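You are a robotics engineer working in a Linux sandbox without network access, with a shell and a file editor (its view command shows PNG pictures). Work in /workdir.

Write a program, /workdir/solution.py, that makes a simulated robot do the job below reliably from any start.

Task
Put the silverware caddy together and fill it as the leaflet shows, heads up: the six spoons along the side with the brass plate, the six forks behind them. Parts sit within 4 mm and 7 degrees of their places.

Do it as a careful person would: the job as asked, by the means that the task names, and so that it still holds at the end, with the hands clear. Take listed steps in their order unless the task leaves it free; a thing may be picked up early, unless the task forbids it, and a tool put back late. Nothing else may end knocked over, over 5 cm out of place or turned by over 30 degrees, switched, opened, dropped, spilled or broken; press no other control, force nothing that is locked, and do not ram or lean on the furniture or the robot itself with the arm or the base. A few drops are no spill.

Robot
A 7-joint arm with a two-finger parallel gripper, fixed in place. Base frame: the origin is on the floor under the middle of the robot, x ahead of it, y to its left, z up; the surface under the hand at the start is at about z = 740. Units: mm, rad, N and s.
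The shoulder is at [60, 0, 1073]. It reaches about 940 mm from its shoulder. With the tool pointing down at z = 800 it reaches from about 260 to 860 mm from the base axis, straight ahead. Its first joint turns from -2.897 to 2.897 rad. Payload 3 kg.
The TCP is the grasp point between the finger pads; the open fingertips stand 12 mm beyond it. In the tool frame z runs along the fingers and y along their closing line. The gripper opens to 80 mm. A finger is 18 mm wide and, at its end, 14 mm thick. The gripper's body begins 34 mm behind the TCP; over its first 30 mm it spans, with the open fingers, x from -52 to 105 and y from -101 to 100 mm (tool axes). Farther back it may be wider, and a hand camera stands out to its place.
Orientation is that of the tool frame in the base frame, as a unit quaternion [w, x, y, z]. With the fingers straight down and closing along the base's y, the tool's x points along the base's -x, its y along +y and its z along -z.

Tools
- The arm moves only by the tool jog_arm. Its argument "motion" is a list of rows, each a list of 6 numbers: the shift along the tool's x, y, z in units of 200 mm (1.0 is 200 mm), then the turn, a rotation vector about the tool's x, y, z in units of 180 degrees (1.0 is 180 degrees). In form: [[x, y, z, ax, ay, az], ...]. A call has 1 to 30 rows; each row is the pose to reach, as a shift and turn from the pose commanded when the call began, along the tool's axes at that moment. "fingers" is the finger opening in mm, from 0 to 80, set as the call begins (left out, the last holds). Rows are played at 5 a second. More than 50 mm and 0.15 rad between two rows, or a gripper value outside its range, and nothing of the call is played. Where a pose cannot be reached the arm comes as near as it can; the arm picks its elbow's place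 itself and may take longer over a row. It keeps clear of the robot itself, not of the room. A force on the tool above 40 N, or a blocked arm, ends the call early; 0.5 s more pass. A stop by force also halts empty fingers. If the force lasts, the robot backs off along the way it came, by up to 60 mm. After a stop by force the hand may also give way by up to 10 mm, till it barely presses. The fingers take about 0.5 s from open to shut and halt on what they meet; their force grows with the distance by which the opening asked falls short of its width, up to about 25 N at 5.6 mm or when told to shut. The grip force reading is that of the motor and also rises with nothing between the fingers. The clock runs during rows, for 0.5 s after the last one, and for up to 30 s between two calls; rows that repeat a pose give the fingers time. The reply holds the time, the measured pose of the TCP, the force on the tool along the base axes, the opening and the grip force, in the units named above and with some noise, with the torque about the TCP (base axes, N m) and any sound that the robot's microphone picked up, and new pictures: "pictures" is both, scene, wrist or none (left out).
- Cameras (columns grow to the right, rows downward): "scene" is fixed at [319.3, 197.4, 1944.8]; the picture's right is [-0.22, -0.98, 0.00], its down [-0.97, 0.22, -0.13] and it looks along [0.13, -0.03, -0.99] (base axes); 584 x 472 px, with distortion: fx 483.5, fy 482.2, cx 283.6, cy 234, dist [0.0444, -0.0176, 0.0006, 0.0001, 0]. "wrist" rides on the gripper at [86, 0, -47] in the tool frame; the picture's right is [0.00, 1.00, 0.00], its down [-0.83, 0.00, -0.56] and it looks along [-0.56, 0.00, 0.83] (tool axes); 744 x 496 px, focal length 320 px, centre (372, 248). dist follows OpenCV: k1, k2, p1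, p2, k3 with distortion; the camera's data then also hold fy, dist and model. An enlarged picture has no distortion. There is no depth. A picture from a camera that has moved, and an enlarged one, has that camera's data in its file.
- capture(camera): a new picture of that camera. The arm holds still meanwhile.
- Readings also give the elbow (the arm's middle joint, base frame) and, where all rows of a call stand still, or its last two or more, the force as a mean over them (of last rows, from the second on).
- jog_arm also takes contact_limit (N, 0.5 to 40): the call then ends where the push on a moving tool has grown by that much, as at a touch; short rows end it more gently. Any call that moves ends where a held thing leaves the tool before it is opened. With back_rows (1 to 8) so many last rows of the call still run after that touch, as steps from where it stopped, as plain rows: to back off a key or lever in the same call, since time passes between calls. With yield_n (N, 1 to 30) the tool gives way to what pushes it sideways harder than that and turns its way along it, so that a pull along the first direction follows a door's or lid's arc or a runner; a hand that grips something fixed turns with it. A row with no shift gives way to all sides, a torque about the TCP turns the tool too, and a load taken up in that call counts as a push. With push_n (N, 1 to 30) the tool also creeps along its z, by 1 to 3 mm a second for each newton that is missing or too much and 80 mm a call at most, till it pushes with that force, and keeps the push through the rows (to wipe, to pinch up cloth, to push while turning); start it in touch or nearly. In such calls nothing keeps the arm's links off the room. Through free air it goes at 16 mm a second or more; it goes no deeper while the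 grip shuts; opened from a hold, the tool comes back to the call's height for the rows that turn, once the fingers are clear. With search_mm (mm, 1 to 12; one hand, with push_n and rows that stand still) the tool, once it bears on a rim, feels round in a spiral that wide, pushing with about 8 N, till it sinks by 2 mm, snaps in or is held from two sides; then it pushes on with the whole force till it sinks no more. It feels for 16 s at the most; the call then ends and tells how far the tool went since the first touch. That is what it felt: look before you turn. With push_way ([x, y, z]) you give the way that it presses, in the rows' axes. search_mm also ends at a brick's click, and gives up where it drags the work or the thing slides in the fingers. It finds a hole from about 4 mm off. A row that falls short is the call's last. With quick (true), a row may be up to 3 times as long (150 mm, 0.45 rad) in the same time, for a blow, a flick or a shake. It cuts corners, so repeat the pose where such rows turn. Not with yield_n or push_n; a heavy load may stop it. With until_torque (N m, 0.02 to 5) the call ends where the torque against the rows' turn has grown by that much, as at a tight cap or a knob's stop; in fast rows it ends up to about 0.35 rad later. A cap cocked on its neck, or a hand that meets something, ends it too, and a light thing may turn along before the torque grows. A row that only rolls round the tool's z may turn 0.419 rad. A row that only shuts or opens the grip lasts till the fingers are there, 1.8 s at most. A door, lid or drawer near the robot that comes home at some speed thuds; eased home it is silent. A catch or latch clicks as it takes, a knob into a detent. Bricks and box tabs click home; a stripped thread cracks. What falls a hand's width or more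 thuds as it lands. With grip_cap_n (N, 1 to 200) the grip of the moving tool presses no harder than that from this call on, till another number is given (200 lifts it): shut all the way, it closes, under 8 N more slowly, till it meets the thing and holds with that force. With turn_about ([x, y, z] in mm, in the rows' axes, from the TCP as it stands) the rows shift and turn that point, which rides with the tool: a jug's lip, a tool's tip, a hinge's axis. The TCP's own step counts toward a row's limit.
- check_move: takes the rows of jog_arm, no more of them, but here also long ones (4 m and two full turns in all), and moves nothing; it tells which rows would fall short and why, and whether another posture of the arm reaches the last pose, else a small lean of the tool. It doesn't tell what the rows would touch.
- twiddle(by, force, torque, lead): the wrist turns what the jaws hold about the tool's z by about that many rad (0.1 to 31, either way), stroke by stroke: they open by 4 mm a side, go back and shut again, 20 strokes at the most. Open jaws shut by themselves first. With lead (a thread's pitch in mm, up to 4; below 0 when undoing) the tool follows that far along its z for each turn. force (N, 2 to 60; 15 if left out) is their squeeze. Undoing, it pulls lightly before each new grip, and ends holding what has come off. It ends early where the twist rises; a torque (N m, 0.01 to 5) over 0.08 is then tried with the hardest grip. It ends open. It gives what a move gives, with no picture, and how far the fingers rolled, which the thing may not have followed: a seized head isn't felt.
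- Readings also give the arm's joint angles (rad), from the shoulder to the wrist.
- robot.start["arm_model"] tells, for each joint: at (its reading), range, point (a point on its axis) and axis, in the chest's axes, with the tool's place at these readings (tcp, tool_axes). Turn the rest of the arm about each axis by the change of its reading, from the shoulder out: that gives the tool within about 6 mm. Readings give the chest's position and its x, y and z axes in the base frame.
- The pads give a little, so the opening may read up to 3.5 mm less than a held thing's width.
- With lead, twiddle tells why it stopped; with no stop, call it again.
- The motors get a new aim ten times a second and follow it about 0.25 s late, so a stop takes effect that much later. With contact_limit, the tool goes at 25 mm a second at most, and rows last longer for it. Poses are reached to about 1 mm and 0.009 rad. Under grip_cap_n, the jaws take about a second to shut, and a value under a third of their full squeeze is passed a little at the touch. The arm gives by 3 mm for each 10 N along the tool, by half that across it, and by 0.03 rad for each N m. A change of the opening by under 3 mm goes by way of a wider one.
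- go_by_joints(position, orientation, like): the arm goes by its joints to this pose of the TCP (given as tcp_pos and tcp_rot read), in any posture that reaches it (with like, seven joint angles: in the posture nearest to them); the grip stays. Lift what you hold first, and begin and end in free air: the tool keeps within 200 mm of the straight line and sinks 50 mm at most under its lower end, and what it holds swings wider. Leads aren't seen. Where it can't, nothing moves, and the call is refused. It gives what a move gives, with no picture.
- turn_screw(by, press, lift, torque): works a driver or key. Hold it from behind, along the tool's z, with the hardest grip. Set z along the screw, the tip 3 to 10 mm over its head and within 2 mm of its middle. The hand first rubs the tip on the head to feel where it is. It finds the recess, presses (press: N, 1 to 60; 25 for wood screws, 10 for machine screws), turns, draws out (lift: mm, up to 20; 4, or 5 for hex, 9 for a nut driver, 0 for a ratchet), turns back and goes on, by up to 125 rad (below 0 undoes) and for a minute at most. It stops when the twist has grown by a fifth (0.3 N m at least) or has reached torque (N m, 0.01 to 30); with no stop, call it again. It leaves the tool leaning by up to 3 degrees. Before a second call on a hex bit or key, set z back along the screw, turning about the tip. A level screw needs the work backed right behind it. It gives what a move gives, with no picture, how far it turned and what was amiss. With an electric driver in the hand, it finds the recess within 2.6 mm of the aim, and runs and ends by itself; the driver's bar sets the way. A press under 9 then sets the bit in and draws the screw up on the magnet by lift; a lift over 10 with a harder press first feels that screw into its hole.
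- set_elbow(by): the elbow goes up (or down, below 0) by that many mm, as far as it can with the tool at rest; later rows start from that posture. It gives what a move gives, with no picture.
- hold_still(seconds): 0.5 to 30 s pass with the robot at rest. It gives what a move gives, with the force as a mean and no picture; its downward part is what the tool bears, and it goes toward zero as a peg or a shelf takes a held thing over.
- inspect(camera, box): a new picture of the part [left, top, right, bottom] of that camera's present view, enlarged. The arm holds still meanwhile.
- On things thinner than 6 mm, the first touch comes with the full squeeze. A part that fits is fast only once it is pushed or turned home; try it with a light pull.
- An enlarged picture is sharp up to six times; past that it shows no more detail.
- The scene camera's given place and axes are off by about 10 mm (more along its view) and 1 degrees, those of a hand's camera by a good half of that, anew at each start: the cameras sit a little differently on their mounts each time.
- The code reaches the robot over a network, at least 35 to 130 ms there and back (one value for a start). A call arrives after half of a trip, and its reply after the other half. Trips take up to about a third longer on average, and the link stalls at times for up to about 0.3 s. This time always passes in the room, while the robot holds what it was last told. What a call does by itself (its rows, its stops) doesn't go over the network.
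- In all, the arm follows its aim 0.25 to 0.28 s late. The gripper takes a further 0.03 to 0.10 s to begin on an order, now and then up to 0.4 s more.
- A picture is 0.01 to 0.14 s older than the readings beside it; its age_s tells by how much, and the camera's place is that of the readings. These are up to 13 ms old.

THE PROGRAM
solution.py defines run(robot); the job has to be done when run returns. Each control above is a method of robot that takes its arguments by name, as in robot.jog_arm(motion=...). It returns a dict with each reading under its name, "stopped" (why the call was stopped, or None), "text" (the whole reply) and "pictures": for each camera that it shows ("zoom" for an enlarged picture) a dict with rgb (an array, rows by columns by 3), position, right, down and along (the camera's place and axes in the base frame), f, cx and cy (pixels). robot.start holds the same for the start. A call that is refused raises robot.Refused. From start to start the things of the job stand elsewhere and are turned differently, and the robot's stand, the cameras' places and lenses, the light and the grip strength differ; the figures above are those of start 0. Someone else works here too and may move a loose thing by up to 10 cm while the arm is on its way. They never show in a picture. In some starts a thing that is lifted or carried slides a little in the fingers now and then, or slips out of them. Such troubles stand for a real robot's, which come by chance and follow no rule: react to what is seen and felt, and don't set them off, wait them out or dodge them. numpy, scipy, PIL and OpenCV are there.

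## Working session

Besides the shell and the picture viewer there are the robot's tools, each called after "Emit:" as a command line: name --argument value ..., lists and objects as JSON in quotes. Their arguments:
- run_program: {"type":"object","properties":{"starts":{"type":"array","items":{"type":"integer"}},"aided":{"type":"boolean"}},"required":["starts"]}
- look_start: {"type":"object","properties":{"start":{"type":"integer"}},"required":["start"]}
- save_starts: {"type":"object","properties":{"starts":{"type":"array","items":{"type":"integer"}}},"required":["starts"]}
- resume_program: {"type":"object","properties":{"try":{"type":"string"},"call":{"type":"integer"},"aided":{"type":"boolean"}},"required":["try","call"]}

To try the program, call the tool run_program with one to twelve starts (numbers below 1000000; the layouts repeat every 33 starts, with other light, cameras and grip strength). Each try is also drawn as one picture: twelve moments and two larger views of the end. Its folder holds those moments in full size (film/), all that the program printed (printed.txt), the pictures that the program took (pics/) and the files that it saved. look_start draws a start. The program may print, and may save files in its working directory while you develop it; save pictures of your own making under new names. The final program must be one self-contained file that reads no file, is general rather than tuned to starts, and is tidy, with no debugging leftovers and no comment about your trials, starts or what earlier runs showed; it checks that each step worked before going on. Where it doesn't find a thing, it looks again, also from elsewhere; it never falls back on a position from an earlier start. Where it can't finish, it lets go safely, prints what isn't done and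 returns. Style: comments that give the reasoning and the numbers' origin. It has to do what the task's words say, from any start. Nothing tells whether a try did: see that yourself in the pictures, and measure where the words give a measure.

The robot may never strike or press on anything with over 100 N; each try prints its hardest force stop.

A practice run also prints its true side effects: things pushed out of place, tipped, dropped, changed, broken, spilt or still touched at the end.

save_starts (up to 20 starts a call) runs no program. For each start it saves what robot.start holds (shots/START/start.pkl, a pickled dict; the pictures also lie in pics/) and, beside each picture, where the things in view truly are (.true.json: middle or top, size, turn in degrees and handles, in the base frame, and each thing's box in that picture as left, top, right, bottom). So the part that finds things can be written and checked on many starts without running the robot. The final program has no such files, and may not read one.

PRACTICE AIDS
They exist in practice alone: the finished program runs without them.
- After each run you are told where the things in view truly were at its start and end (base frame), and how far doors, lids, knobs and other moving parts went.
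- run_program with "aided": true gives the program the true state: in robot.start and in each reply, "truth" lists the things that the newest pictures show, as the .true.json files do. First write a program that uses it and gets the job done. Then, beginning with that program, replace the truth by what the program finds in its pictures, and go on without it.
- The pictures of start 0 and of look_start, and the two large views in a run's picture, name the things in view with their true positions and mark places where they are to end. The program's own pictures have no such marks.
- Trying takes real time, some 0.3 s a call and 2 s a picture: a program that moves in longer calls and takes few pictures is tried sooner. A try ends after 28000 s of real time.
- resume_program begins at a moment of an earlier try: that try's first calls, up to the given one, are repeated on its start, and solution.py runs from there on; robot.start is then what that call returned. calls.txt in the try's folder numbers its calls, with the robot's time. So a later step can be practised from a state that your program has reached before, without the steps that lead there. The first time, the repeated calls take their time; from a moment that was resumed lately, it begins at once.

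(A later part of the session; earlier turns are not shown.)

```bash
cd /workdir && cat src/b_see.py
```

```text
# ---------------------------------------------------------------- seeing

# The hand camera in the tool frame as the robot's data give it. It really sits
# up to a centimetre and a degree from there, which calibrate() measures.
NOMINAL_MOUNT = shift(86, 0, -47) @ turn(y=-34.1) @ turn(z=90)

# Added to colour values before a logarithm, so that the grain of nearly black
# pixels does not pass for colour.
BLACK_LEVEL = 12.0


class View:
    """One picture, with the pose that the tool and the fingers had in it."""

    def __init__(self, picture, tool, opening, mount, table):
        self.rgb = np.asarray(picture["rgb"], np.float32)
        self.size = np.array(self.rgb.shape[1::-1])
        self.focal = picture["f"]
        # The given centre counts from the picture's corner, arrays from the first pixel's middle.
        self.centre = np.array([picture["cx"], picture["cy"]]) - 0.5
        self.tool, self.mount, self.table = tool, mount, table
        side = opening / 2
        self.fingers = [Solid([(x, way * y, z) for x in (-11, 11) for y, z in
                               ((side, 13), (side + 15, 13), (side + 28, -20), (side + 28, -40), (side, -40))],
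                              spacing=50) for way in (-1, 1)]

    @property
    def camera(self):
        return self.tool @ self.mount

    def project(self, points):
        local = carry(inverse(self.camera), points)
        return local[..., :2] / np.maximum(local[..., 2:], 1e-3) * self.focal + self.centre

    def onto(self, pixels, height):
        """The points at that height which these pixels show."""
        flat = (np.asarray(pixels, float) - self.centre) / self.focal
        rays = np.concatenate([flat, np.ones_like(flat[..., :1])], -1) @ self.camera[:3, :3].T
        eye = self.camera[:3, 3]
        return eye + rays * (height - eye[2]) / np.minimum(rays[..., 2:], -1e-3)

    def shows(self, points, others=(), border=3):
        """Which points are in the picture, and behind neither a finger nor one of the others."""
        pixels = self.project(points)
        shown = ((pixels > border) & (pixels < self.size - 1 - border)).all(-1)
        eye = self.camera[:3, 3]
        for pose, solids in [(self.tool, self.fingers)] + [(t.pose, t.shape.solids) for t in others]:
            back = inverse(pose)
            for solid in solids:
                shown[shown] = solid.entry(carry(back, eye), carry(back, points[shown]), 1.5) > 0.97
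        return shown

    def distance(self, thing, others=()):
        """How far off a thing is, as the plain camera would have to be; inf if part of it is hidden."""
        if self.shows(thing.points, others).mean() < 0.9:
            return np.inf
        return norm(thing.middle - self.camera[:3, 3]) * 320 / self.focal

    def colours(self, pixels):
        where = np.moveaxis(pixels[..., ::-1], -1, 0)
        return np.stack([map_coordinates(self.rgb[..., c], where, order=1, mode="nearest")
                         for c in range(3)], -1)

    def tint(self, colour):
        """For each pixel, how much it has of that colour."""
        return np.log(cv2.GaussianBlur(self.rgb, (0, 0), 0.8) + BLACK_LEVEL) @ colour.astype(np.float32)

    def table_tint(self, colour):
        """The tint of the table, which is the bluest large surface in this brown room."""
        coarse = self.rgb[::8, ::8].reshape(-1, 3)
        bright = coarse[coarse[:, 2] >= np.percentile(coarse[:, 2], 80)]
        return np.log(np.median(bright, 0) + BLACK_LEVEL) @ colour


def find_edges(view, pixels, normals, colour, reach):
    """Search along the normals for the step from a colour to its surroundings.

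    Without a colour any step will do. Gives its offset in pixels and its
    contrast, as a logarithmic ratio; 0 where there is no step.
    """
    steps = np.arange(-reach - 2, reach + 2.1, 0.5)
    line = pixels[:, None] + normals[:, None] * steps[:, None]
    along = normals[:, None, ::-1] * [1, -1]
    profile = sum(view.colours(line + k * along) for k in (-1, 0, 1)) / 3
    logs = np.log(profile + BLACK_LEVEL)
    slope = norm(profile[:, 1:-5] + profile[:, 2:-4] - profile[:, 4:-2] - profile[:, 5:-1])
    contrast = logs[:, :-6] - logs[:, 6:]
    likeness = 1.0
    if colour is None:
        contrast = norm(contrast) / np.sqrt(3)
    else:
        contrast = (contrast @ np.atleast_2d(colour).T).max(-1, initial=0)
        # A neighbour's edge may be the stronger one, but it has another hue on its inner side.
        hue = logs[:, :-6] @ WOOD
        likeness = 1 / (1 + ((hue - np.median(hue[:, 0])) / 0.25) ** 2)
    # The contrast helps to choose the edge, but it peaks on the dark side of
    # it; the slope of the plain values places it without that bias.
    chosen = (slope * np.minimum(contrast, 1.0) * likeness).argmax(1)
    near = abs(np.arange(slope.shape[1]) - chosen[:, None]) <= 2
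    best = np.clip((slope * near).argmax(1), 1, slope.shape[1] - 2)
    rows = np.arange(len(pixels))
    before, peak, after = (slope[rows, best + k] for k in (-1, 0, 1))
    between = np.clip((before - after) / np.minimum(before - 2 * peak + after, -1e-6), -1, 1) / 4
    return steps[3:-3][best] + between, contrast[rows, best] * (peak >= np.maximum(before, after))


def contour(view, solid, pose):
    """Points and tangents, in the base frame, of a solid's outline in this view."""
    sight = carry(inverse(pose), view.camera[:3, 3]) - solid.points
    on_outline = (sight * solid.first).sum(1) * (sight * solid.second).sum(1) < 0
    return carry(pose, solid.points[on_outline]), solid.tangents[on_outline] @ pose[:3, :3].T


def edge_normals(view, points, tangents):
    """Pixels of points on an edge, and the edge's normal in the picture there."""
    pixels = view.project(points)
    along = view.project(points + 0.1 * tangents) - pixels
    return pixels, along[:, ::-1] * [1, -1] / np.maximum(norm(along), 1e-9)[:, None]


def measure_edges(view, thing, others, reach):
    """Compare the edges that a thing should show with the picture.

    For each point of its coloured outline and of its rims: the point, how its
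    pixel moves along the edge's normal per mm, the offset in pixels of the
    edge that was found, and whether one was found at all.
    """
    back, eye = inverse(thing.pose), view.camera[:3, 3]
    coloured = [solid for solid in thing.shape.solids if solid.colour is not None]
    groups = []
    for solid in coloured:
        points, tangents = contour(view, solid, thing.pose)
        keep = view.shows(points, others)
        for other in thing.shape.solids:
            # A lump of the same colour spoils the outline even from behind.
            if other is not solid:
                entry = other.entry(carry(back, eye), carry(back, points), 1.0 if other in coloured else -0.5)
                keep &= entry > (1e9 if other in coloured else 0.97)
        groups.append((points[keep], tangents[keep], solid))
    # Rims repeat, so they may only take part once the outline has the thing nearly in place.
    if len(thing.shape.rims) and reach <= 4 and carry(back, eye)[2] > thing.shape.high[2]:
        points = carry(thing.pose, thing.shape.rims[:, 0])
        keep = view.shows(points, others)
        groups.append((points[keep], thing.shape.rims[keep, 1] @ thing.pose[:3, :3].T, None))

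    found = [(np.zeros((0, 3)), np.zeros((0, 3)), np.zeros(0), np.zeros(0, bool))]
    for points, tangents, solid in groups:
        if not len(points):
            continue
        pixels, normals = edge_normals(view, points, tangents)
        if solid is None:
            offsets, contrast = find_edges(view, pixels, normals, None, min(reach, 2.5))
        else:
            inward = carry(thing.pose, solid.corners.mean(0)) - points
            inward -= tangents * (inward * tangents).sum(1)[:, None]
            normals *= -np.sign(((view.project(points + 0.01 * inward) - pixels) * normals).sum(1))[:, None]
            offsets, contrast = find_edges(view, pixels, normals, solid.colour, reach)
        rate = np.stack([((view.project(points + 0.01 * axis) - pixels) * normals).sum(1)
                         for axis in np.eye(3)], 1) / 0.01
        # 0.1 is a step of a tenth in brightness or colour, well over the grain.
        found.append((points, rate, offsets, contrast > 0.1))
    return [np.concatenate(column) for column in zip(*found)]


# How far a fit may move a thing: mm along and degrees about the axes of a frame.
FLAT = (30, 30, 0, 0, 0, 15)
FREE = (15, 15, 15, 8, 8, 8)


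def fit(views, thing, freedom=FLAT, frame=None, others=(), reaches=(10, 6, 3, 2), mount_freedom=None):
    """Move a thing until its edges lie on those in the pictures.

    Gives the share of its visible edges that then match, and their number.
    The thing turns about its middle unless a frame is given. With
    mount_freedom the camera's place on the hand is fitted along with it.
    """
    frame = shift(*thing.middle) if frame is None else frame
    spread = np.concatenate([freedom, np.zeros(6) if mount_freedom is None else mount_freedom]).astype(float)
    free = spread > 0
    moved = np.zeros(12)
    others = [other for other in others if other is not thing and norm(other.middle - thing.middle) < 400]
    for reach in reaches:
        rows, offsets = [], []
        for view in views:
            points, rate, offset, found = measure_edges(view, thing, others, reach)
            parts = []
            for sign, axes in ((1, frame), (-1, view.camera)):
                local, push = carry(inverse(axes), points[found]), sign * rate[found] @ axes[:3, :3]
                parts += [push, np.radians(np.cross(local, push))]
            rows.append(np.hstack(parts)[:, free])
            offsets.append(offset[found])
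        rows, offsets = np.vstack(rows), np.concatenate(offsets)
        step = np.zeros(12)
        # Least squares with Cauchy weights that narrow, so that edges of other things drop out.
        for scale in np.geomspace(reach, max(reach / 5, 0.4), 8):
            weight = 1 / (1 + ((offsets - rows @ step[free]) / scale) ** 2)
            normal = rows.T @ (rows * weight[:, None]) + np.diag(spread[free] ** -2)
            step[free] = np.linalg.solve(normal, rows.T @ (offsets * weight) - moved[free] / spread[free] ** 2)
        moved += step
        thing.pose = frame @ twist(step[:6]) @ inverse(frame) @ thing.pose
        for view in views:
            view.mount = view.mount @ twist(step[6:])
    return agreement(views, thing, others)


def agreement(views, thing, others=()):
    """Share of a thing's visible edge points with an edge within 1.5 pixels, and their number."""
    hits = []
    for view in views:
        _, _, offsets, found = measure_edges(view, thing, others, 2.5)
        hits.append(found & (abs(offsets) < 1.5))
    hits = np.concatenate(hits)
    return (hits.mean() if len(hits) else 0.0), len(hits)


def find_bars(view, colour, height, length, width, least):
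    """Places and headings of flat bars of a colour, clearest first.

    The picture is laid out on the level of the bars. A bar has to stand out
    from a strip on each of its four sides by the given least contrast, which
    keeps shadows, the floor and the table's edge from passing for one.
    """
    cell = width / 7 if width < 50 else 5.0
    count = int(900 / cell)
    origin = view.onto(view.centre - [0, 70], height)
    axis = (np.arange(count) - count / 2) * cell
    grid = origin + np.stack(np.broadcast_arrays(axis[None], axis[:, None], 0), -1)
    pixels = view.project(grid).astype(np.float32)
    flat = cv2.remap(view.tint(colour), pixels[..., 0], pixels[..., 1], cv2.INTER_LINEAR)
    known = view.shows(grid.reshape(-1, 3)).reshape(count, count).astype(np.float32)
    long, wide, strip = round(length / cell) | 1, round(width / cell) | 1, 3

    def mean(values, weights, size):
        share = cv2.blur(weights, size)
        return np.where(share > 0.3, cv2.blur(values, size) / np.maximum(share, 0.3), np.nan)

    def step(strips, extent, way, axis):
        inner, outer = (np.roll(strips, way * ((extent + k * strip) // 2), axis) for k in (-1, 1))
        return inner - outer

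    best = np.zeros((count, count), np.float32)
    best_heading = np.zeros_like(best)
    for angle in np.arange(0, 180, min(4, 45 * width / length)):
        matrix = cv2.getRotationMatrix2D((count / 2, count / 2), angle, 1)
        layers = [cv2.warpAffine(image, matrix, (count, count)) for image in (flat * known, known)]
        lengthwise, crosswise = mean(*layers, (long, strip)), mean(*layers, (strip, wide))
        sides = np.minimum(*(step(lengthwise, wide, way, 0) for way in (-1, 1)))
        # A tip that is out of sight counts for the least contrast.
        tips = sum(np.nan_to_num(step(crosswise, long, way, 1), nan=least) for way in (-1, 1))
        score = np.nan_to_num((2 * sides + tips) / 4 * (sides > least / 2))
        score = cv2.warpAffine(score, matrix, (count, count), flags=cv2.WARP_INVERSE_MAP | cv2.INTER_LINEAR)
        best_heading[score > best] = angle
        best = np.maximum(best, score)

    bars = []
    while best.max() > least and len(bars) < 14:
        cell_at = np.unravel_index(best.argmax(), best.shape)
        pose = shift(*grid[cell_at]) @ turn(z=best_heading[cell_at])
        bars.append(pose)
        local = abs(carry(inverse(pose), grid))
        best[(local[..., 0] < length) & (local[..., 1] < width * 0.9)] = 0
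    return bars


def best_fit(views, kind, poses, freedom=FLAT, others=(), reaches=(8, 5, 3, 2), enough=0.85):
    """Fit a part from each first guess in turn; the best result and its agreement."""
    best, best_share = None, -1.0
    for pose in poses:
        thing = Thing(kind, pose)
        share, count = fit(views, thing, freedom, others=others, reaches=reaches)
        share *= count >= 25
        if share > best_share:
            best, best_share = thing, share
        if share >= enough:
            break
    return best, best_share


def distinct(scored):
    """From pairs of agreement and thing, the things, best first and none twice."""
    things = []
    for _, thing in sorted(scored, key=lambda pair: -pair[0]):
        if not any(thing.overlaps(other) for other in things):
            things.append(thing)
    return things


def find_long_part(view, kind, others=(), doubt=0):
    """Bases or rails lying at a height known to within the doubt, best match first.

    The long sides of a bar are easy to match, but its short ones are easily
    taken for a neighbour's. So it is slid along its length until the holes
    match too.
    """
    shape = SHAPES[kind]
    length, width, height = shape.high - shape.low
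    colour = shape.solids[0].colour
    found = []
    for bar in find_bars(view, colour, view.table + height, length, width, 0.25)[:3]:
        guesses = []
        for rise in np.arange(-doubt, doubt + 1, 6):
            thing = Thing(kind, bar @ shift(z=rise - shape.high[2]))
            fit([view], thing, (0, 30, 0, 0, 0, 15), thing.pose, others, reaches=(12, 6))
            guesses += [thing.pose @ shift(x) for x in np.arange(-36, 37, 3)]
        guesses.sort(key=lambda pose: -agreement([view], Thing(kind, pose), others)[0])
        freedom = (5, 5, 8, 1, 1, 2) if doubt else FLAT
        thing, share = best_fit([view], kind, guesses[:3], freedom, others, reaches=(4, 3, 2))
        if share > 0.7:
            thing.distance = view.distance(thing, others)
            found.append((share, thing))
            if kind == "base":
                break
    return distinct(found)


def find_ends(view, others=()):
    """Ends that stand in a holder or lie on the table.

    From straight above an end is a thin strip that gives its place only roughly.
    """
    green = (view.tint(GREEN) > view.table_tint(GREEN) + 0.13).astype(np.uint8)
    green = cv2.morphologyEx(green, cv2.MORPH_OPEN, np.ones((3, 3)))
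    for other in others:
        if other.kind == "end":
            green[cv2.dilate(silhouette(view, other.pose), np.ones((7, 7))) > 0] = 0
    # Seen from above, the pegs cut the strip in three.
    count, labels, stats, centres = cv2.connectedComponentsWithStats(
        cv2.morphologyEx(green, cv2.MORPH_CLOSE, np.ones((11, 11))))
    centroid = np.array([0, 0, 36.0])       # of the end's green face
    found = []
    for blob in np.flatnonzero(stats[:, cv2.CC_STAT_AREA] > 300)[1:]:
        mask = labels == blob

        def overlap(pose):
            drawn = silhouette(view, pose) > 0
            return np.count_nonzero(mask & drawn) / np.count_nonzero(mask | drawn)

        standing = shift(*view.onto(centres[blob], view.table + HOLDER_HEIGHT + centroid[2]))
        lying = shift(*view.onto(centres[blob], view.table + 6))
        guesses = ([standing @ turn(z=a) @ shift(*-centroid) for a in range(0, 180, 10)]
                   + [lying @ turn(z=a) @ turn(x=90) @ shift(*-centroid) for a in range(0, 360, 15)])
        guesses.sort(key=overlap, reverse=True)
        if overlap(guesses[0]) < 0.35:
            continue
        thing, share = best_fit([view], "end", guesses[:5], others=others, reaches=(14, 10, 6, 4, 3, 2), enough=0.8)
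        thing.scores = np.array([share, overlap(guesses[0]), overlap(thing.pose)])  #DBG
        if share > 0.7 and overlap(thing.pose) > 0.6:
            thing.distance = view.distance(thing, others)
        else:
            thing.pose = guesses[0]
        found.append((share, thing))
    return distinct(found)


def silhouette(view, pose):
    """The pixels that the green body of an end at this pose covers."""
    drawn = np.zeros(view.rgb.shape[:2], np.uint8)
    for solid in END.solids:
        if solid.colour is not None:
            pixels = np.clip(view.project(carry(pose, solid.corners)), -5000, 5000)
            cv2.fillConvexPoly(drawn, cv2.convexHull(pixels.round().astype(np.int32)), 1)
    return drawn


def lying_pose(point, angle):
    """Cutlery lying hollow side up, with its handle's end at the point and its head toward the angle."""
    return shift(*point) @ turn(z=angle - 90) @ turn(x=-90)


def find_cutlery(view, others=()):
    """Forks and spoons lying on the table."""
    found = []
    for bar in find_bars(view, RED, view.table + HANDLE_RADIUS, HANDLE_LENGTH, 2 * HANDLE_RADIUS, 0.35):
        way = heading(bar[:3, 0])
        thing = Thing("fork", lying_pose(carry(bar, [-HANDLE_LENGTH / 2, 0, 0]), way))
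        share, count = fit([view], thing, frame=shift(*bar[:3, 3]), others=others, reaches=(6, 4, 3, 2))
        if share < 0.7 or count < 60:
            continue
        about = shift(*carry(thing.pose, [0, 0, HANDLE_LENGTH / 2]))
        ways = [Thing("spoon", pose) for pose in (thing.pose, about @ turn(z=180) @ inverse(about) @ thing.pose)]
        steel = [steel_edges(view, way, others) for way in ways]
        thing = ways[int(np.argmax(steel))]
        thing.scores = np.array(steel + [tines(view, thing.pose)])  #DBG
        thing.distance = view.distance(thing, others)
        # From 250 mm, tines give over 0.12 and a bowl's gleam under 0.06; both fade with distance.
        if tines(view, thing.pose) > 18 / min(thing.distance, 450):
            thing.kind = "fork"
        found.append(thing)
    return found


def steel_edges(view, thing, others):
    """How clearly the picture shows the ferrule and the neck of this piece, from 0 to 1."""
    shares = []
    for solid in STEM[1:]:
        points, tangents = contour(view, solid, thing.pose)
        keep = view.shows(points, others) & (abs(tangents @ thing.pose[:3, 2]) > 0.8)
        if keep.sum() < 4:
            shares.append(0.25)     # between bare table and steel
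            continue
        offsets, contrast = find_edges(view, *edge_normals(view, points[keep], tangents[keep]), None, 2.5)
        shares.append(np.mean(np.minimum(contrast / 0.3, 1) * (abs(offsets) < 1.8)))
    return np.mean(shares)


def tines(view, pose):
    """Strength of stripes 6.3 mm apart, as a fork's tines are, across the head of this piece."""
    across, along = np.arange(-11, 11.1, 0.5), np.arange(157, 178, 2)
    grid = np.stack(np.broadcast_arrays(across[None], 0, along[:, None]), -1)
    logs = np.log(view.colours(view.project(carry(pose, grid))).mean(-1) + BLACK_LEVEL)
    window = np.hanning(len(across))
    logs -= (logs @ window / window.sum())[:, None]
    return 2 * np.mean(abs(logs @ (window * np.exp(2j * np.pi * across / 6.3)))) / window.sum()
```

```bash
cd /workdir && cat src/c_arm.py
```

```text
# ---------------------------------------------------------------- the arm

def tool_pose(point, yaw, lean=0.0):
    """The fingers down at the point, the camera looking toward the yaw.

    With a lean the fingertips point that way too, by so many degrees.
    """
    return shift(*point) @ turn(z=yaw) @ turn(y=180 - lean)


def yaw_of(pose):
    return heading(pose[:3, 1]) - 90


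def raised(pose, height):
    return shift(z=height) @ pose


def between(start, goal, stride):
    """Poses along the straight way to the goal, within a row's 50 mm and 0.15 rad."""
    way, spin = goal[:3, 3] - start[:3, 3], rotation_vector(inverse(start) @ goal)
    count = int(max(norm(way) / stride, norm(spin) / min(8.0, stride))) + 1
    return [shift(*way * part) @ start @ turn(*spin * part) for part in np.arange(1, count + 1) / count]


class Arm:
    """Moves the tool to poses in the base frame.

    Rows count from the pose last commanded, which the robot does not report,
    so it is kept here as the aim.
    """

    # From the robot's arm model: the wrist's centre lies 207 mm behind the TCP
    # and 88 mm off the tool's axis, and at most 719 mm from the shoulder.
    WRIST_BEHIND, WRIST_ASIDE, STRETCH = 207.0, 88.0, 719.0
    # What the last joint allows, seen from the line out from the shoulder, less some margin.
    SWIVEL = (-112.0, 202.0)

    def __init__(self, robot):
        self.robot = robot
        self.reading = robot.start
        self.aim = self.pose
        self.shoulder = np.add(robot.start["chest position"], robot.start["arm_model"]["point"][1])

    @property
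    def pose(self):
        w, x, y, z = self.reading["tcp_rot"]
        pose = shift(*self.reading["tcp_pos"])
        pose[:3, :3] = Rotation.from_quat([x, y, z, w]).as_matrix()
        return pose

    @property
    def opening(self):
        return self.reading["width"]

    def bearing(self, point):
        return heading(point - self.shoulder)

    def radius(self, point):
        return norm((point - self.shoulder)[:2])

    def around(self, bearing, radius, height):
        return np.append((self.shoulder + radius * direction(bearing))[:2], height)

    def swivel(self, pose):
        """The hand's turn from the line out from the shoulder, cut where the last joint cannot go."""
        return wrap(yaw_of(pose) - self.bearing(pose[:3, 3]) - 45) + 45

    def slack(self, pose):
        """How much farther than this pose the arm could stretch."""
        x, y, z = carry(inverse(pose), self.shoulder)
        return self.STRETCH - np.hypot(z + self.WRIST_BEHIND, np.hypot(x, y) - self.WRIST_ASIDE)

    def reaches(self, pose, slack=10.0):
        # Leaning outward by over 22 degrees, the wrist comes straight unless the arm is stretched out.
        straight = pose[:3, 2] @ direction(self.bearing(pose[:3, 3])) > np.sin(np.radians(22)) and self.slack(pose) > 50
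        return (self.slack(pose) > slack and self.radius(pose[:3, 3]) > 240 and not straight
                and self.SWIVEL[0] < self.swivel(pose) < self.SWIVEL[1])

    def sweep(self, start, goal, stride=45.0):
        """Poses round the shoulder to the goal, the hand turning the way its last joint allows."""
        def polar(pose):
            point = pose[:3, 3]
            return np.array([self.bearing(point), self.radius(point), point[2], self.swivel(pose)])

        first, change = polar(start), polar(goal) - polar(start)
        change[0] = wrap(change[0])
        tilts = [turn(z=-yaw_of(pose)) @ placed_at(pose, np.zeros(3)) for pose in (start, goal)]
        tilting = rotation_vector(inverse(tilts[0]) @ tilts[1])
        length = norm([np.radians(change[0]) * max(first[1], first[1] + change[1]), *change[1:3]])
        count = int(max(length / stride, (abs(change[0] + change[3]) + norm(tilting)) / 8)) + 1
        poses = []
        for part in np.arange(1, count + 1) / count:
            bearing, radius, height, swivel = first + change * part
            poses.append(shift(*self.around(bearing, radius, height)) @ turn(z=bearing + swivel)
                         @ tilts[0] @ turn(*tilting * part))
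        return poses

    def play(self, poses, picture=False, **options):
        """Go through the poses; gives why the robot stopped early, or None."""
        for first in range(0, len(poses), 30):
            chunk = poses[first:first + 30]
            steps = [inverse(self.aim) @ pose for pose in chunk]
            rows = [[*map(float, step[:3, 3] / 200), *map(float, rotation_vector(step) / 180)] for step in steps]
            if picture and first + 30 >= len(poses):
                options["pictures"] = "wrist"
            self.reading = self.robot.jog_arm(motion=rows, **options)
            if self.reading["stopped"]:
                self.aim = self.pose
                return self.reading["stopped"]
            self.aim = chunk[-1]
        return None

    def follow(self, poses, **options):
        """Go through the poses, where nothing should be in the way."""
        stopped = self.play(poses, **options)
        if stopped:
            raise Trouble(f"the move was {stopped.split(';')[0]}")
        miss = inverse(self.aim) @ self.pose
        # The arm lags a fast move by up to 3 mm; much more means that it could not follow.
        if norm(miss[:3, 3]) > 15:
            self.aim = self.pose
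            raise Trouble("the arm fell short of its aim")
        # A stop leaves the aim known only roughly, and the miss tells by how
        # much. But each move also lands some 0.5 mm off at random, so only
        # half of the miss is believed at a time.
        self.aim = self.aim @ twist(np.append(miss[:3, 3], rotation_vector(miss)) / 2)

    def move(self, goal, stride=40.0, **options):
        self.follow(between(self.aim, goal, stride), **options)

    def touch(self, goal, force=3.0, stride=2.0):
        """Creep toward the goal; gives whether something was met on the way.

        A stop takes effect 0.25 s late and the arm yields 0.3 mm to the
        newton, so 2 mm a row adds some 8 N to the force asked for.
        """
        stopped = self.play(between(self.aim, goal, stride), contact_limit=force)
        if stopped and "left the tool" in stopped:
            raise Trouble("the part slipped out of the fingers")
        return bool(stopped)

    def feel_for_hole(self):
        """Let the robot press the held part on a rim and feel round until it sinks."""
        self.play([self.aim] * 5, push_n=8.0, search_mm=4.0)
        self.aim = self.pose

    def settle(self, goal, tolerance=0.5, point=(0, 0, 0)):
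        """Go to the goal over again until a point that rides on the tool is where the goal has it."""
        for _ in range(5):
            self.move(goal, stride=8.0)
            miss = carry(goal, point) - carry(self.pose, point)
            if norm(miss[:2]) < tolerance and abs(miss[2]) < 2 * tolerance:
                break

    def fingers(self, opening, force=200.0):
        """Open or shut the fingers and wait for them; gives the opening then read."""
        # A light grip takes over a second to shut.
        self.follow([self.aim] * (10 if force < 10 else 3), fingers=float(opening), grip_cap_n=force)
        return self.opening
```

```bash
cd /workdir && cat src/d_job.py
```

```text
# ---------------------------------------------------------------- knowing where things are

FIRST_TABLE_HEIGHT = 740.0      # as the robot's data give it; felt exactly later


class Bench:
    """The arm, its camera, and what is known of the things on the table."""

    def __init__(self, robot):
        self.arm = Arm(robot)
        self.mount = NOMINAL_MOUNT
        self.table = FIRST_TABLE_HEIGHT
        self.base = None
        self.loose = []         # things lying about
        self.holders = []
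        self.footprints = np.zeros((0, 2))      # points of the table on which things have lain
        self.fitted = []        # the places of the caddy that have their part
        self.held = None        # the part in the hand, with its pose in the tool frame

    # ------------------------------------------------------------ things

    def caddy(self):
        """The base and what has been put on it."""
        if self.base is None:
            return []
        return [self.base] + [Thing(place[0], self.base.pose @ seat_of(place)) for place in self.fitted]

    def things(self):
        return self.caddy() + self.loose + self.holders

    def load(self):
        """The held part in the base frame, as a list of one or none."""
        return [Thing(self.held.kind, self.arm.pose @ self.held.pose)] if self.held else []

    def obstacles(self, but=None):
        return np.vstack([np.zeros((0, 3))] + [thing.points for thing in self.things() if thing is not but])

    # ------------------------------------------------------------ travelling

    def travel(self, goal, opening=None, **options):
        """Go up, across and down to the goal, no higher than it takes to pass 20 mm clear of everything."""
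        arm = self.arm
        boxes = hand_boxes(arm.opening if opening is None else opening)
        if self.held:
            lumps = [carry(self.held.pose, solid.corners) for solid in self.held.shape.solids]
            boxes = np.concatenate([boxes, [(lump.min(0), lump.max(0)) for lump in lumps]])
        points = self.obstacles()
        start = arm.aim
        for height in np.arange(0, 300, 15) + max(start[2, 3], goal[2, 3]):
            first, last = (self.within_reach(raised(pose, height - pose[2, 3])) for pose in (start, goal))
            if min(gap(boxes, pose, points) for pose in [first] + arm.sweep(first, last, 20.0)) > 20:
                break
        else:
            raise Trouble("there is no clear way for the hand")
        # The arm cuts corners unless a row is repeated there.
        poses = between(start, first, 40) + [first] if height > start[2, 3] + 1 else []
        poses += arm.sweep(first, last)
        if norm(last[:3, 3] - goal[:3, 3]) > 1:
            poses += [last] + between(last, goal, 40)
        if opening is not None:
            options.update(fingers=float(opening), grip_cap_n=200.0)
        arm.follow(poses + [goal] * 2, **options)

    def within_reach(self, pose):
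        """The pose, drawn toward the shoulder as far as the arm's length demands."""
        inward = shift(*-4 * direction(self.arm.bearing(pose[:3, 3])))
        while self.arm.slack(pose) < 4 and self.arm.radius(pose[:3, 3]) > 300:
            pose = inward @ pose
        return pose

    # ------------------------------------------------------------ looking

    def view(self, picture):
        return View(picture, self.arm.pose, self.arm.opening, self.mount, self.table)

    def look(self):
        self.arm.follow([self.arm.aim], picture=True)
        return self.view(self.arm.reading["pictures"]["wrist"])

    def look_at(self, point, height=240.0, yaw=None, slant=14.0, lean=-8.0):
        """A picture of the point from that height over it, the line of sight so far off the vertical.

        The fingers hide what lies more than 49 degrees off the tool's axis
        and the picture ends at -4, so slant less lean should be near 22.
        """
        yaw = self.arm.bearing(point) if yaw is None else yaw
        eye = point + height * (UP - np.tan(np.radians(slant)) * direction(yaw))
        pose = self.within_reach(tool_pose(eye, yaw, lean) @ shift(*-self.mount[:3, 3]))
        close = 260 - self.arm.radius(pose[:3, 3])
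        pose = shift(*max(close, 0) * direction(self.arm.bearing(point))) @ pose
        pose = raised(pose, self.headroom(pose))
        self.travel(self.within_reach(pose), opening=None if self.held else 80, picture=True)
        return self.view(self.arm.reading["pictures"]["wrist"])

    def headroom(self, pose):
        """How far the open hand has to be raised from this pose to be well clear."""
        boxes, points = hand_boxes(80), self.obstacles()
        return next((rise for rise in range(0, 200, 10) if gap(boxes, raised(pose, rise), points) > 25), 200)

    def zoom(self, points, margin=25):
        """An enlarged picture of these points, from where the hand is."""
        self.arm.follow([self.arm.aim])
        plain = self.view(self.arm.robot.start["pictures"]["wrist"])
        pixels = np.clip(plain.project(points), 0, plain.size)
        # The box has the picture's proportions, and past six times it shows no more.
        size = plain.size * np.clip(((np.ptp(pixels, axis=0) + 2 * margin) / plain.size).max(), 1 / 6, 1)
        corner = np.clip((pixels.min(0) + pixels.max(0) - size) / 2, 0, plain.size - size)
        box = [int(round(value)) for value in (*corner, *(corner + size))]
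        return self.view(self.arm.robot.inspect(camera="wrist", box=box)["pictures"]["zoom"])

    def take_in(self, view):
        """Bring the loose things up to date from a picture; gives those that it shows whole."""
        caddy = self.caddy()
        ends = find_ends(view, caddy) if self.missing("end") else []
        tall = caddy + ends
        rails = find_long_part(view, "rail", tall) if self.missing("rail") else []
        found = [thing for thing in ends + rails + find_cutlery(view, tall)
                 if not any(thing.overlaps(part) for part in caddy[1:])]
        kept = []
        for old in self.loose:
            twins = [new for new in found if new.overlaps(old)]
            others = [thing for thing in tall if not thing.overlaps(old)]
            in_sight = view.distance(old, others) < np.inf
            gone = in_sight and agreement([view], old, others)[0] < 0.4
            # A measure from nearer stands for as long as it matches the picture.
            if not gone and all(new.distance > 1.3 * old.distance for new in twins):
                found = [new for new in found if new not in twins]
                kept.append(old)
        self.loose = kept + found
        whole = [thing for thing in found if thing.distance < np.inf]
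        self.footprints = np.vstack([self.footprints] + [carry(t.pose, t.shape.corners)[:, :2] for t in whole])
        return whole

    def missing(self, kind):
        """How many parts of a kind the caddy still lacks."""
        return sum(place[0] == kind and place not in self.fitted for place in PLACES)

    def find_again(self, thing):
        """Measure a loose thing afresh; it may have been moved by up to 10 cm."""
        def alike(other):
            return other.kind == thing.kind or {other.kind, thing.kind} == set(CUTLERY)

        for farther in (0, 0, 100, 0):
            point, yaw = thing.middle, self.arm.bearing(thing.middle)
            thing.distance = np.inf
            if thing.kind == "end" and thing.pose[2, 2] > 0.5:
                # A standing end is seen best from its flat side.
                yaw += wrap(heading(thing.pose[:3, 1]) - yaw, 180)
                view = self.look_at(point, 200.0 + farther, yaw, 36, 12)
            else:
                view = self.look_at(point, (340.0 if thing.kind == "rail" else 230.0) + farther, yaw, 20, -3)
            whole = self.take_in(view)
            near = [other for other in self.loose if alike(other) and norm(other.middle - point) < 130]
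            if near:
                thing = min(near, key=lambda other: norm(other.middle - point))
                if thing in whole and norm(thing.middle - point) < 40:
                    return thing
        self.loose = [other for other in self.loose if other is not thing]
        raise Trouble(f"the {thing.kind} is not where it was")

    def search(self, kind):
        """The loose things of a kind, after looking over the table for as many as are needed to go on."""
        def known():
            return [thing for thing in self.loose if thing.kind == kind]

        # Before the first piece of cutlery is laid out, all of its kind have to be known as obstacles.
        needed = 6 if kind in CUTLERY and self.missing(kind) == 6 else 1
        bearing, radius = self.arm.bearing(self.base.middle), self.arm.radius(self.base.middle)
        spots = [self.arm.around(bearing + turned, radius + farther, self.table) for turned, farther in
                 ((0, -140), (30, -40), (-30, -40), (48, 60), (-48, 60), (15, 80), (-15, 80), (35, -200), (-35, -200))]
        while spots and len(known()) < needed:
            if known():
                spots.sort(key=lambda spot: min(norm(spot - thing.middle) for thing in known()))
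            self.take_in(self.look_at(spots.pop(0), 340.0))
        if not known() and kind in CUTLERY:
            for piece in [thing for thing in self.loose if thing.kind in CUTLERY and thing.distance > 300]:
                self.take_in(self.look_at(piece.middle, 200.0))
        if not known():
            raise Trouble(f"no loose {kind} is to be seen")
        return known()

    # ------------------------------------------------------------ the base and the camera

    def find_base(self):
        """Sweep the camera round from where the hand starts until the whole base is in a picture."""
        start = self.arm.bearing(self.arm.pose[:3, 3])
        for radius in (600, 480, 720):
            for turned in (0, 30, -30, 60, -60):
                view = self.look_at(self.arm.around(start + turned, radius, self.table), 390.0, slant=16)
                for base in find_long_part(view, "base", doubt=12):
                    if view.shows(base.points).mean() > 0.9 and agreement([view], base)[0] > 0.8:
                        point = np.append(base.pose[:2, 3], self.table + BASE_HEIGHT)
                        return Thing("base", shift(*point) @ turn(z=heading(base.pose[:3, 0])))
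        raise Trouble("the base is not to be seen")

    def calibrate(self):
        """Find the base, its brass side, the table's height and the camera's true place on the hand."""
        self.base = self.find_base()
        point = self.base.pose[:3, 3]
        yaw = self.arm.bearing(point) + wrap(heading(self.base.pose[:3, 1]) - self.arm.bearing(point), 180)
        # Turning, leaning and shifting the hand aside between the pictures
        # sets an error of the camera's place apart from one of the base's.
        left, right = np.clip([yaw + 75, yaw - 75], *self.arm.bearing(point) + np.array([-100, 100]))
        sights = [(-130, 270, left, 22, 0), (0, 260, yaw, 10, -14), (130, 270, right, 22, 0),
                  (-110, 250, yaw, 20, -4), (90, 230, yaw, 40, 12)]
        views = [self.look_at(point + aside * direction(way + 90), height, way, slant, lean)
                 for aside, height, way, slant, lean in sights]
        bases = find_long_part(views[1], "base", doubt=18)
        if not bases:
            raise Trouble("the base is not where it was")
        point = np.append(bases[0].pose[:2, 3], point[2])
        base = Thing("base", shift(*point) @ turn(z=heading(bases[0].pose[:3, 0])))
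        views[1].mount = inverse(views[1].tool) @ base.pose @ inverse(bases[0].pose) @ views[1].camera
        for view in views:
            view.mount = views[1].mount
        share, _ = fit(views, base, (20, 20, 0, 0, 0, 3), reaches=(14, 10, 8, 6, 4, 3, 2, 2),
                       mount_freedom=(10, 10, 10, 1, 1, 1))
        least = min(agreement([view], base)[0] for view in views)
        print("calib", round(share, 2), round(least, 2), base.pose[:3, 3], heading(base.pose[:3, 0]))  #DBG
        if least < 0.75:
            raise Trouble("the pictures of the base do not agree")
        self.base, self.mount = base, views[0].mount
        self.footprints = carry(base.pose, BASE.corners)[:, :2]
        self.turn_to_brass(views[-1])
        self.feel_table()

    def turn_to_brass(self, view):
        """Turn the base's frame so that the brass plate is on its side of -y."""
        def brass(view):
            facing = self.base.pose @ turn(z=180 * (carry(inverse(self.base.pose), view.camera[:3, 3])[1] > 0))
            yellow = [np.median(np.log(view.colours(view.project(carry(facing, [
                (side * x, -62, z) for x in stretch for side in (-1, 1) for z in (-16, -13, -10)]))) + BLACK_LEVEL) @ WOOD)
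                for stretch in (range(4, 44, 4), range(64, 104, 4))]
            print("brass", yellow)  #DBG
            # The plate is 100 mm long; the slate beside it gives the colour to compare with.
            return facing if yellow[0] - yellow[1] > 0.25 else None

        point, yaw = self.base.pose[:3, 3], yaw_of(view.tool)
        pose = brass(view)
        for turned in (180, 0, 180):
            if pose is None:
                swivel = np.clip(wrap(yaw + turned - self.arm.bearing(point) - 45) + 45, -95, 185)
                pose = brass(self.look_at(point, 190.0, self.arm.bearing(point) + swivel, 38, 0))
        if pose is None:
            raise Trouble("the brass plate is not to be seen")
        self.base.pose = pose

    def feel_table(self):
        """Touch the middle of the base; pictures alone give heights only to a few mm."""
        above = tool_pose(self.base.pose[:3, 3] + (FINGERTIP + 12) * UP, self.arm.bearing(self.base.middle))
        self.travel(raised(above, 20), opening=0)
        self.arm.move(above)
        if not self.arm.touch(raised(above, -24)):
            raise Trouble("the base was not felt where it was seen")
        error = self.arm.pose[2, 3] - FINGERTIP - self.base.pose[2, 3]
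        print("table", error)  #DBG
        self.arm.move(raised(above, 30))
        self.table += error
        self.base.pose = raised(self.base.pose, error)
        self.mount = shift(z=-error) @ self.mount

    def track_base(self, view):
        """Check the base's place in this picture, and follow it if it has been nudged."""
        base, others = Thing("base", self.base.pose), self.caddy()[1:] + self.load() + self.loose
        before, _ = agreement([view], base, others)
        share, count = fit([view], base, others=others, reaches=(6, 4, 3, 2))
        print("track", round(before, 2), round(share, 2), count, base.pose[:3, 3] - self.base.pose[:3, 3], wrap(heading(base.pose[:3, 0]) - heading(self.base.pose[:3, 0])))  #DBG
        # One picture measures less well than the calibration did, so it counts only if it clearly differs.
        if share > max(before + 0.25, 0.7):
            self.base = base
```

```bash
cd /workdir && cat src/e_hands.py src/f_job.py
```

```text
# ---------------------------------------------------------------- handling

def low_grip(x, yaw, lean=0.0):
    """The tool's pose for a part lying along x on a table at z = 0.

    With their lowest corner 1.5 mm over the table, the fingers still have half their pads on the part.
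    """
    angle = np.radians(lean)
    return tool_pose([x, 0, 1.5 + FINGERTIP * np.cos(angle) + 9 * abs(np.sin(angle))], yaw, lean)


class Hands(Bench):
    """Taking, carrying and letting go, the same for every kind of part."""

    def __init__(self, robot):
        super().__init__(robot)
        self.way_back = []      # poses of the tool that return the held part to where it was

    def room(self, poses, opening, but=None):
        """The hand's least distance from other things at these poses; -inf if one is out of reach."""
        if not all(self.arm.reaches(pose) for pose in poses):
            return -np.inf
        boxes, points = hand_boxes(opening), self.obstacles(but)
        return min(gap(boxes, pose, points) for pose in poses)

    def grasp(self, thing, grip, opening, width, force=200.0):
        """Take a thing of that width; the grip is the tool's pose in the thing's frame."""
        arm = self.arm
        goal = thing.pose @ grip
        over = thing.points[:, 2].max() + FINGERTIP + 6 - goal[2, 3]
        self.travel(raised(goal, over + 20), opening)
        arm.settle(raised(goal, over), 0.7)
        if arm.touch(goal, stride=3.0) and arm.pose[2, 3] > goal[2, 3] + 2:
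            raise Trouble(f"the fingers met something on their way round the {thing.kind}")
        read = arm.fingers(0, force)
        print("grasp", thing.kind, read, carry(inverse(arm.pose), goal[:3, 3]))  #DBG
        # The pads give, so the opening reads up to 3.5 mm too little.
        if not width - 4.5 < read < width + 2.5:
            raise Trouble(f"the fingers shut to {read:.0f} mm, not on a {thing.kind}")
        # The pads centre the thing and turn it square to them.
        x, _, z = carry(inverse(arm.pose), goal[:3, 3])
        self.held = Thing(thing.kind, shift(x, 0, z) @ inverse(grip))
        self.way_back = [arm.pose]
        self.loose = [other for other in self.loose if other is not thing]

    def release(self, rise=30.0):
        """Open the fingers by 4 mm a side and draw them straight up."""
        self.held = None
        self.arm.fingers(min(self.arm.opening + 8, 80))
        self.arm.move(self.within_reach(raised(self.arm.aim, rise)), stride=15.0)

    def set_down(self, path):
        """Lower the held part onto the table at the first pose, go on through the others and let go."""
        self.travel(raised(path[0], 30))
        self.arm.touch(raised(path[0], -0.5), stride=3.0)
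        if len(path) > 1:
            self.arm.follow(between(self.arm.aim, path[0], 5.0) + path[1:])
        thing = Thing(self.held.kind, self.arm.pose @ self.held.pose)
        self.loose.append(thing)
        self.release()
        return thing

    def measure_held(self, view):
        """Correct where the held part sits in the hand; it can slide and swing between the pads."""
        thing, = self.load()
        share, count = fit([view], thing, (3, 0.5, 3, 0.5, 5, 0.3), view.tool, reaches=(20, 14, 10, 6, 4, 3, 2))
        change = inverse(view.tool) @ thing.pose @ inverse(self.held.pose)
        print("held", share, count, change[:3, 3], rotation_vector(change), carry(change, self.held.pose[:3, 3]) - self.held.pose[:3, 3])  #DBG
        if share < 0.6:
            raise Trouble(f"the {thing.kind} is not in the hand as it was taken")
        if thing.kind not in CUTLERY:
            # Flat pads on flat faces leave no other freedom, and the grip
            # itself is better known than this measure's 3 mm or 2 degrees.
            motion = np.append(change[:3, 3], rotation_vector(change)) * [1, 0, 1, 0, 1, 0]
            change = twist(motion * (abs(motion) > [3.5, 0, 3.5, 0, 2, 0]).any())
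        self.held.pose = change @ self.held.pose

    def bring_over(self, seat, height):
        """Carry the held part over its seat on the base; gives the tool's pose with the part seated."""
        def seated():
            return self.base.pose @ seat @ inverse(self.held.pose)

        self.travel(raised(seated(), height), picture=True)
        view = self.view(self.arm.reading["pictures"]["wrist"])
        self.measure_held(view)
        self.track_base(view)
        return seated()

    def press_home(self, goal, depth):
        """Lower the held part by the depth of its joint, feeling for the way in if it lands on a rim."""
        arm = self.arm
        arm.settle(raised(goal, depth + 4), 0.5, self.held.pose[:3, 3])
        # 7 N slides a part down a chamfer and does not yet drag the base.
        arm.touch(raised(goal, -5), 7.0)
        print("stop", self.held.kind, arm.pose[:3, 3] - goal[:3, 3], arm.reading["torque"])  #DBG
        if arm.pose[2, 3] > goal[2, 3] + 2.5:
            arm.feel_for_hole()
            print("search", arm.pose[:3, 3] - goal[:3, 3])  #DBG
        if arm.pose[2, 3] > goal[2, 3] + 2.5:
            raise Trouble(f"the {self.held.kind} stops {arm.pose[2, 3] - goal[2, 3]:.0f} mm short of its seat")

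    def recover(self):
        """After any trouble, get back to an empty hand in free air."""
        arm = self.arm
        if self.held and arm.opening < 3:
            # It has fallen; somewhere under the hand is the place to look first.
            kind, point = self.held.kind, np.append(arm.pose[:2, 3], self.table)
            self.held = None
            self.loose.append(Thing(kind, shift(*point) @ (LYING if kind in CUTLERY else np.eye(4))))
        if self.held:
            try:
                arm.move(self.within_reach(raised(arm.aim, 25)), stride=8.0)
                self.set_down(self.way_back)
            except Trouble:
                if arm.opening < 3:
                    return self.recover()
                raise
        else:
            self.release(40)


# ---------------------------------------------------------------- the job

# A head is pinched across its edges this far from the handle's end, where it
# is that wide. 3 N lets the piece swing under its own weight until it is
# steeper than 60 degrees, yet carries it; from about 10 N a head springs out.
PINCH = {"fork": 164.0, "spoon": 157.5}
HEAD_WIDTH = {"fork": 23.5, "spoon": 35.0}
LIGHT_GRIP = 3.0
STEEPEST_SWING = 50.0

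SOCKET_TO_RAIL = SOCKET_DEPTH + SHOULDER_HEIGHT + RAIL_THICKNESS


def pinch_grip(kind, side, swing):
    """The tool's pose in the frame of a piece that has swung by so many degrees between the fingers.

    The camera is on the side of the handle (1) or of the head (-1).
    """
    pinch = shift(z=PINCH[kind])
    return pinch @ turn(x=-swing) @ inverse(pinch) @ inverse(LYING) @ low_grip(PINCH[kind], 90 - 90 * side)


def raising(piece, side, swing, steps):
    """Tool poses from the pinch on a lying piece's head until it stands upright on its handle's end.

    The table bears the handle, so the piece swings between the fingers as
    its head is lifted and the hand leans. Once it is too steep for that, hand
    and piece turn on as one.
    """
    heel = shift(0, HANDLE_RADIUS - 3, 3)       # the centre of the rounded edge that it rolls on
    return [piece.pose @ heel @ turn(x=angle) @ inverse(heel)
            @ pinch_grip(piece.kind, side, swing * min(angle / STEEPEST_SWING, 1))
            for angle in np.append(np.linspace(0, STEEPEST_SWING, steps), np.linspace(STEEPEST_SWING, 90, steps // 2 + 1)[1:])]


class Job(Hands):
    """The steps of the leaflet."""

    def fetch(self, place, awkward=lambda thing: False):
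        """Choose a loose part for the place, the handiest and nearest, and measure it afresh."""
        kind, point = place[0], carry(self.base.pose, seat_of(place)[:3, 3])
        while True:
            things = self.search(kind)
            thing = self.find_again(min(things, key=lambda thing: (awkward(thing), norm(thing.middle - point))))
            # From afar a fork may have passed for a spoon.
            if thing.kind == kind:
                return thing

    def choose(self, thing, place, grips, opening, penalty=lambda grip: 0.0):
        """The grip, and the way round in its seat, that leave the hand the most room at both ends of the trip."""
        def merit(option):
            grip, seat = option
            poses = [thing.pose @ grip, self.base.pose @ seat @ grip]
            room = self.room(poses + [raised(pose, 50) for pose in poses], opening, thing)
            # More than 5 mm of room is no better; then the hand should turn little.
            return min(room, 5) - penalty(grip) - sum(abs(self.arm.swivel(pose) - 20) for pose in poses) / 500

        best = max(itertools.product(grips, [seat_of(place) @ turn(z=way) for way in (0, 180)]), key=merit)
        print("choose", merit(best), best[0][:3, 3], self.arm.swivel(thing.pose @ best[0]), self.arm.swivel(self.base.pose @ best[1] @ best[0]))  #DBG
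        if merit(best) < -3:
            raise Trouble(f"there is no room for the hand at the {thing.kind}")
        return best

    def fit_end(self, place):
        end = self.fetch(place)
        # 90 mm up the tree, its tip stays 5 mm short of the gripper's body.
        grip, seat = self.choose(end, place, [tool_pose([0, 0, 90], yaw) for yaw in (0, 180)], 40)
        self.grasp(end, grip, 40, 12)
        self.holders.append(Thing("holder", end.pose))
        self.arm.move(raised(self.arm.aim, TENON + 12), stride=6.0)
        self.press_home(self.bring_over(seat, TENON + 25), TENON)
        self.release(50)
        self.confirm(place)

    def fit_rail(self, place):
        rail = self.fetch(place)
        # Off the middle the hand keeps clear of the ends, but the rail's weight then twists at the grip.
        grips = [low_grip(x, yaw) for x in range(-99, 100, 11) for yaw in (0, 180)]
        grip, seat = self.choose(rail, place, grips, 42, lambda grip: abs(grip[0, 3]) / 50)
        self.grasp(rail, grip, 42, 30)
        self.arm.move(raised(self.arm.aim, 30), stride=10.0)
        depth = PEG_TOP - SHOULDER_HEIGHT
        self.press_home(self.bring_over(seat, depth + 20), depth)
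        self.release(50)
        self.confirm(place)

    def confirm(self, place):
        """See that a part is in its place."""
        thing = Thing(place[0], self.base.pose @ seat_of(place))
        view = self.look_at(thing.middle, 260.0, None, 28, 0)
        before = thing.pose  #DBG
        share, count = fit([view], thing, (1, 1, 0, 0, 0, 0.3), others=self.caddy(), reaches=(3, 2))
        print("confirm", place, share, count, (thing.pose - before)[:3, 3])  #DBG
        self.fitted.append(place)

    # ------------------------------------------------------------ cutlery

    def way_to_raise(self, place):
        """The camera's side and the swing between the fingers with which the arm reaches this place best.

        The hollow side of the head ends up facing the camera if that is on
        the handle's side, and away from it if not. A swing of other than 90
        degrees leaves the hand leaning, which can add to its reach.
        """
        def slack(way):
            seated = self.base.pose @ seat_of(place) @ pinch_grip(place[0], *way)
            poses = [raised(seated, height) for height in (0, SOCKET_TO_RAIL + 20)]
            return min(self.arm.slack(pose) if self.arm.reaches(pose, -np.inf) else -np.inf for pose in poses)

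        return max([(1, 78), (1, 71), (1, 90), (-1, 90), (-1, 98)], key=lambda way: min(slack(way), 25))

    def can_raise(self, piece, way, clearance=2.0, but=None):
        poses = raising(piece, *way, steps=4)
        return self.room(poses + [raised(poses[0], 40)], HEAD_WIDTH[piece.kind] + 6, but or piece) > clearance

    def handle_grip(self, piece):
        """The best grip on a lying piece's handle, and the room that it leaves the fingers.

        Upright at the centre of mass is best; leaning, and nearer to the
        handle's end, the hand reaches farther. The camera would touch the
        table at a lean of 22 degrees.
        """
        options = []
        for along, yaw, lean in itertools.product((80, 50, 20), (0, 180), (0, 10, 20, -15, -30)):
            grip = inverse(LYING) @ low_grip(along, yaw, lean)
            pose = piece.pose @ grip
            room = self.room([pose, raised(pose, 40)], 24, piece)
            cost = abs(lean) / 30 + (80 - along) / 60 + abs(self.arm.swivel(pose)) / 200
            options.append((2 * min(room, 2.5) - cost, grip, room))
        return max(options, key=lambda option: option[0])[1:]

    def free_spot(self, piece, grip, way):
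        """The nearest pose on the table at which a piece could be laid with this grip and raised at ease."""
        arm = self.arm
        # The table's edges are not known, but all between the things that have lain on it is table.
        edges = ConvexHull(self.footprints).equations
        base_bearing, base_radius = arm.bearing(self.base.middle), arm.radius(self.base.middle)

        def on_table(pose):
            tips = carry(pose, [[0, 0, 0], [0, 0, piece.shape.high[2]]])
            # Behind the base stands the leaflet.
            behind = any(arm.radius(tip) > base_radius and abs(wrap(arm.bearing(tip) - base_bearing)) < 25 for tip in tips)
            return not behind and (tips[:, :2] @ edges[:, :2].T + edges[:, 2]).max() < 0

        turned = heading(piece.pose[:3, 2])
        spots = [lying_pose(arm.around(base_bearing + aside, radius, piece.pose[2, 3]), turned + swung)
                 for aside in np.arange(-70, 70, 2) for radius in range(280, 700, 20) for swung in range(-90, 91, 30)]
        spots = [Thing(piece.kind, pose) for pose in spots if on_table(pose)]
        spots.sort(key=lambda spot: norm(spot.middle - piece.middle) + angle_between(spot.pose[:3, 2], piece.pose[:3, 2]))
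        outline, points = np.array([[piece.shape.low, piece.shape.high]]), self.obstacles(piece)
        for spot in spots:
            if (gap(outline, spot.pose, points) > 12 and self.can_raise(spot, way, 8.0, piece)
                    and self.room([spot.pose @ grip], 24, piece) > 6):
                return spot.pose
        raise Trouble(f"there is no free spot for the {piece.kind}")

    def lay_out(self, piece, way):
        """Take a piece by its handle to where there is room to pinch its head."""
        grip, room = self.handle_grip(piece)
        if room < 0:
            raise Trouble(f"there is no room for the hand at the {piece.kind}")
        spot = self.free_spot(piece, grip, way)
        print("lay out", piece.middle, "to", carry(spot, piece.shape.middle), heading(spot[:3, 2]), "grip", grip[:3, 3], room)  #DBG
        self.grasp(piece, grip, 24, 2 * HANDLE_RADIUS)
        self.arm.move(raised(self.arm.aim, 25), stride=10.0)
        return self.find_again(self.set_down([spot @ inverse(self.held.pose)]))

    def stand_piece(self, place):
        arm, kind = self.arm, place[0]
        way = self.way_to_raise(place)
        piece = self.fetch(place, lambda thing: 0 if self.can_raise(thing, way) else 1 + (self.handle_grip(thing)[1] < 2))
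        print("way", way, piece.middle)  #DBG
        if not self.can_raise(piece, way):
            piece = self.lay_out(piece, way)
        path = raising(piece, *way, steps=14)
        self.grasp(piece, pinch_grip(kind, way[0], 0), HEAD_WIDTH[kind] + 6, HEAD_WIDTH[kind], LIGHT_GRIP)
        arm.follow(path + [path[-1], raised(path[-1], 10)])
        self.held.pose, self.way_back = inverse(pinch_grip(kind, *way)), path[::-1]
        goal = self.bring_over(seat_of(place), SOCKET_TO_RAIL + 20)
        # The fingers do not fit between the heads, so beside a neighbour the
        # piece is let go short of its seat and the rail guides it the rest of the way.
        short = next(rise for rise in range(1, 50, 2) if self.room([raised(goal, rise)], arm.opening + 8) > 3)
        arm.settle(raised(goal, SOCKET_TO_RAIL + 5), 0.7, self.held.pose[:3, 3])
        touched = arm.touch(raised(goal, short), 2.0, 3.0)
        print("in", short, touched, arm.pose[:3, 3] - goal[:3, 3], arm.reading["contact_force"])  #DBG
        if touched and arm.pose[2, 3] > goal[2, 3] + short + 6:
            raise Trouble(f"the {kind} does not go into its hole")
        self.release(45)
        self.fitted.append(place)
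```

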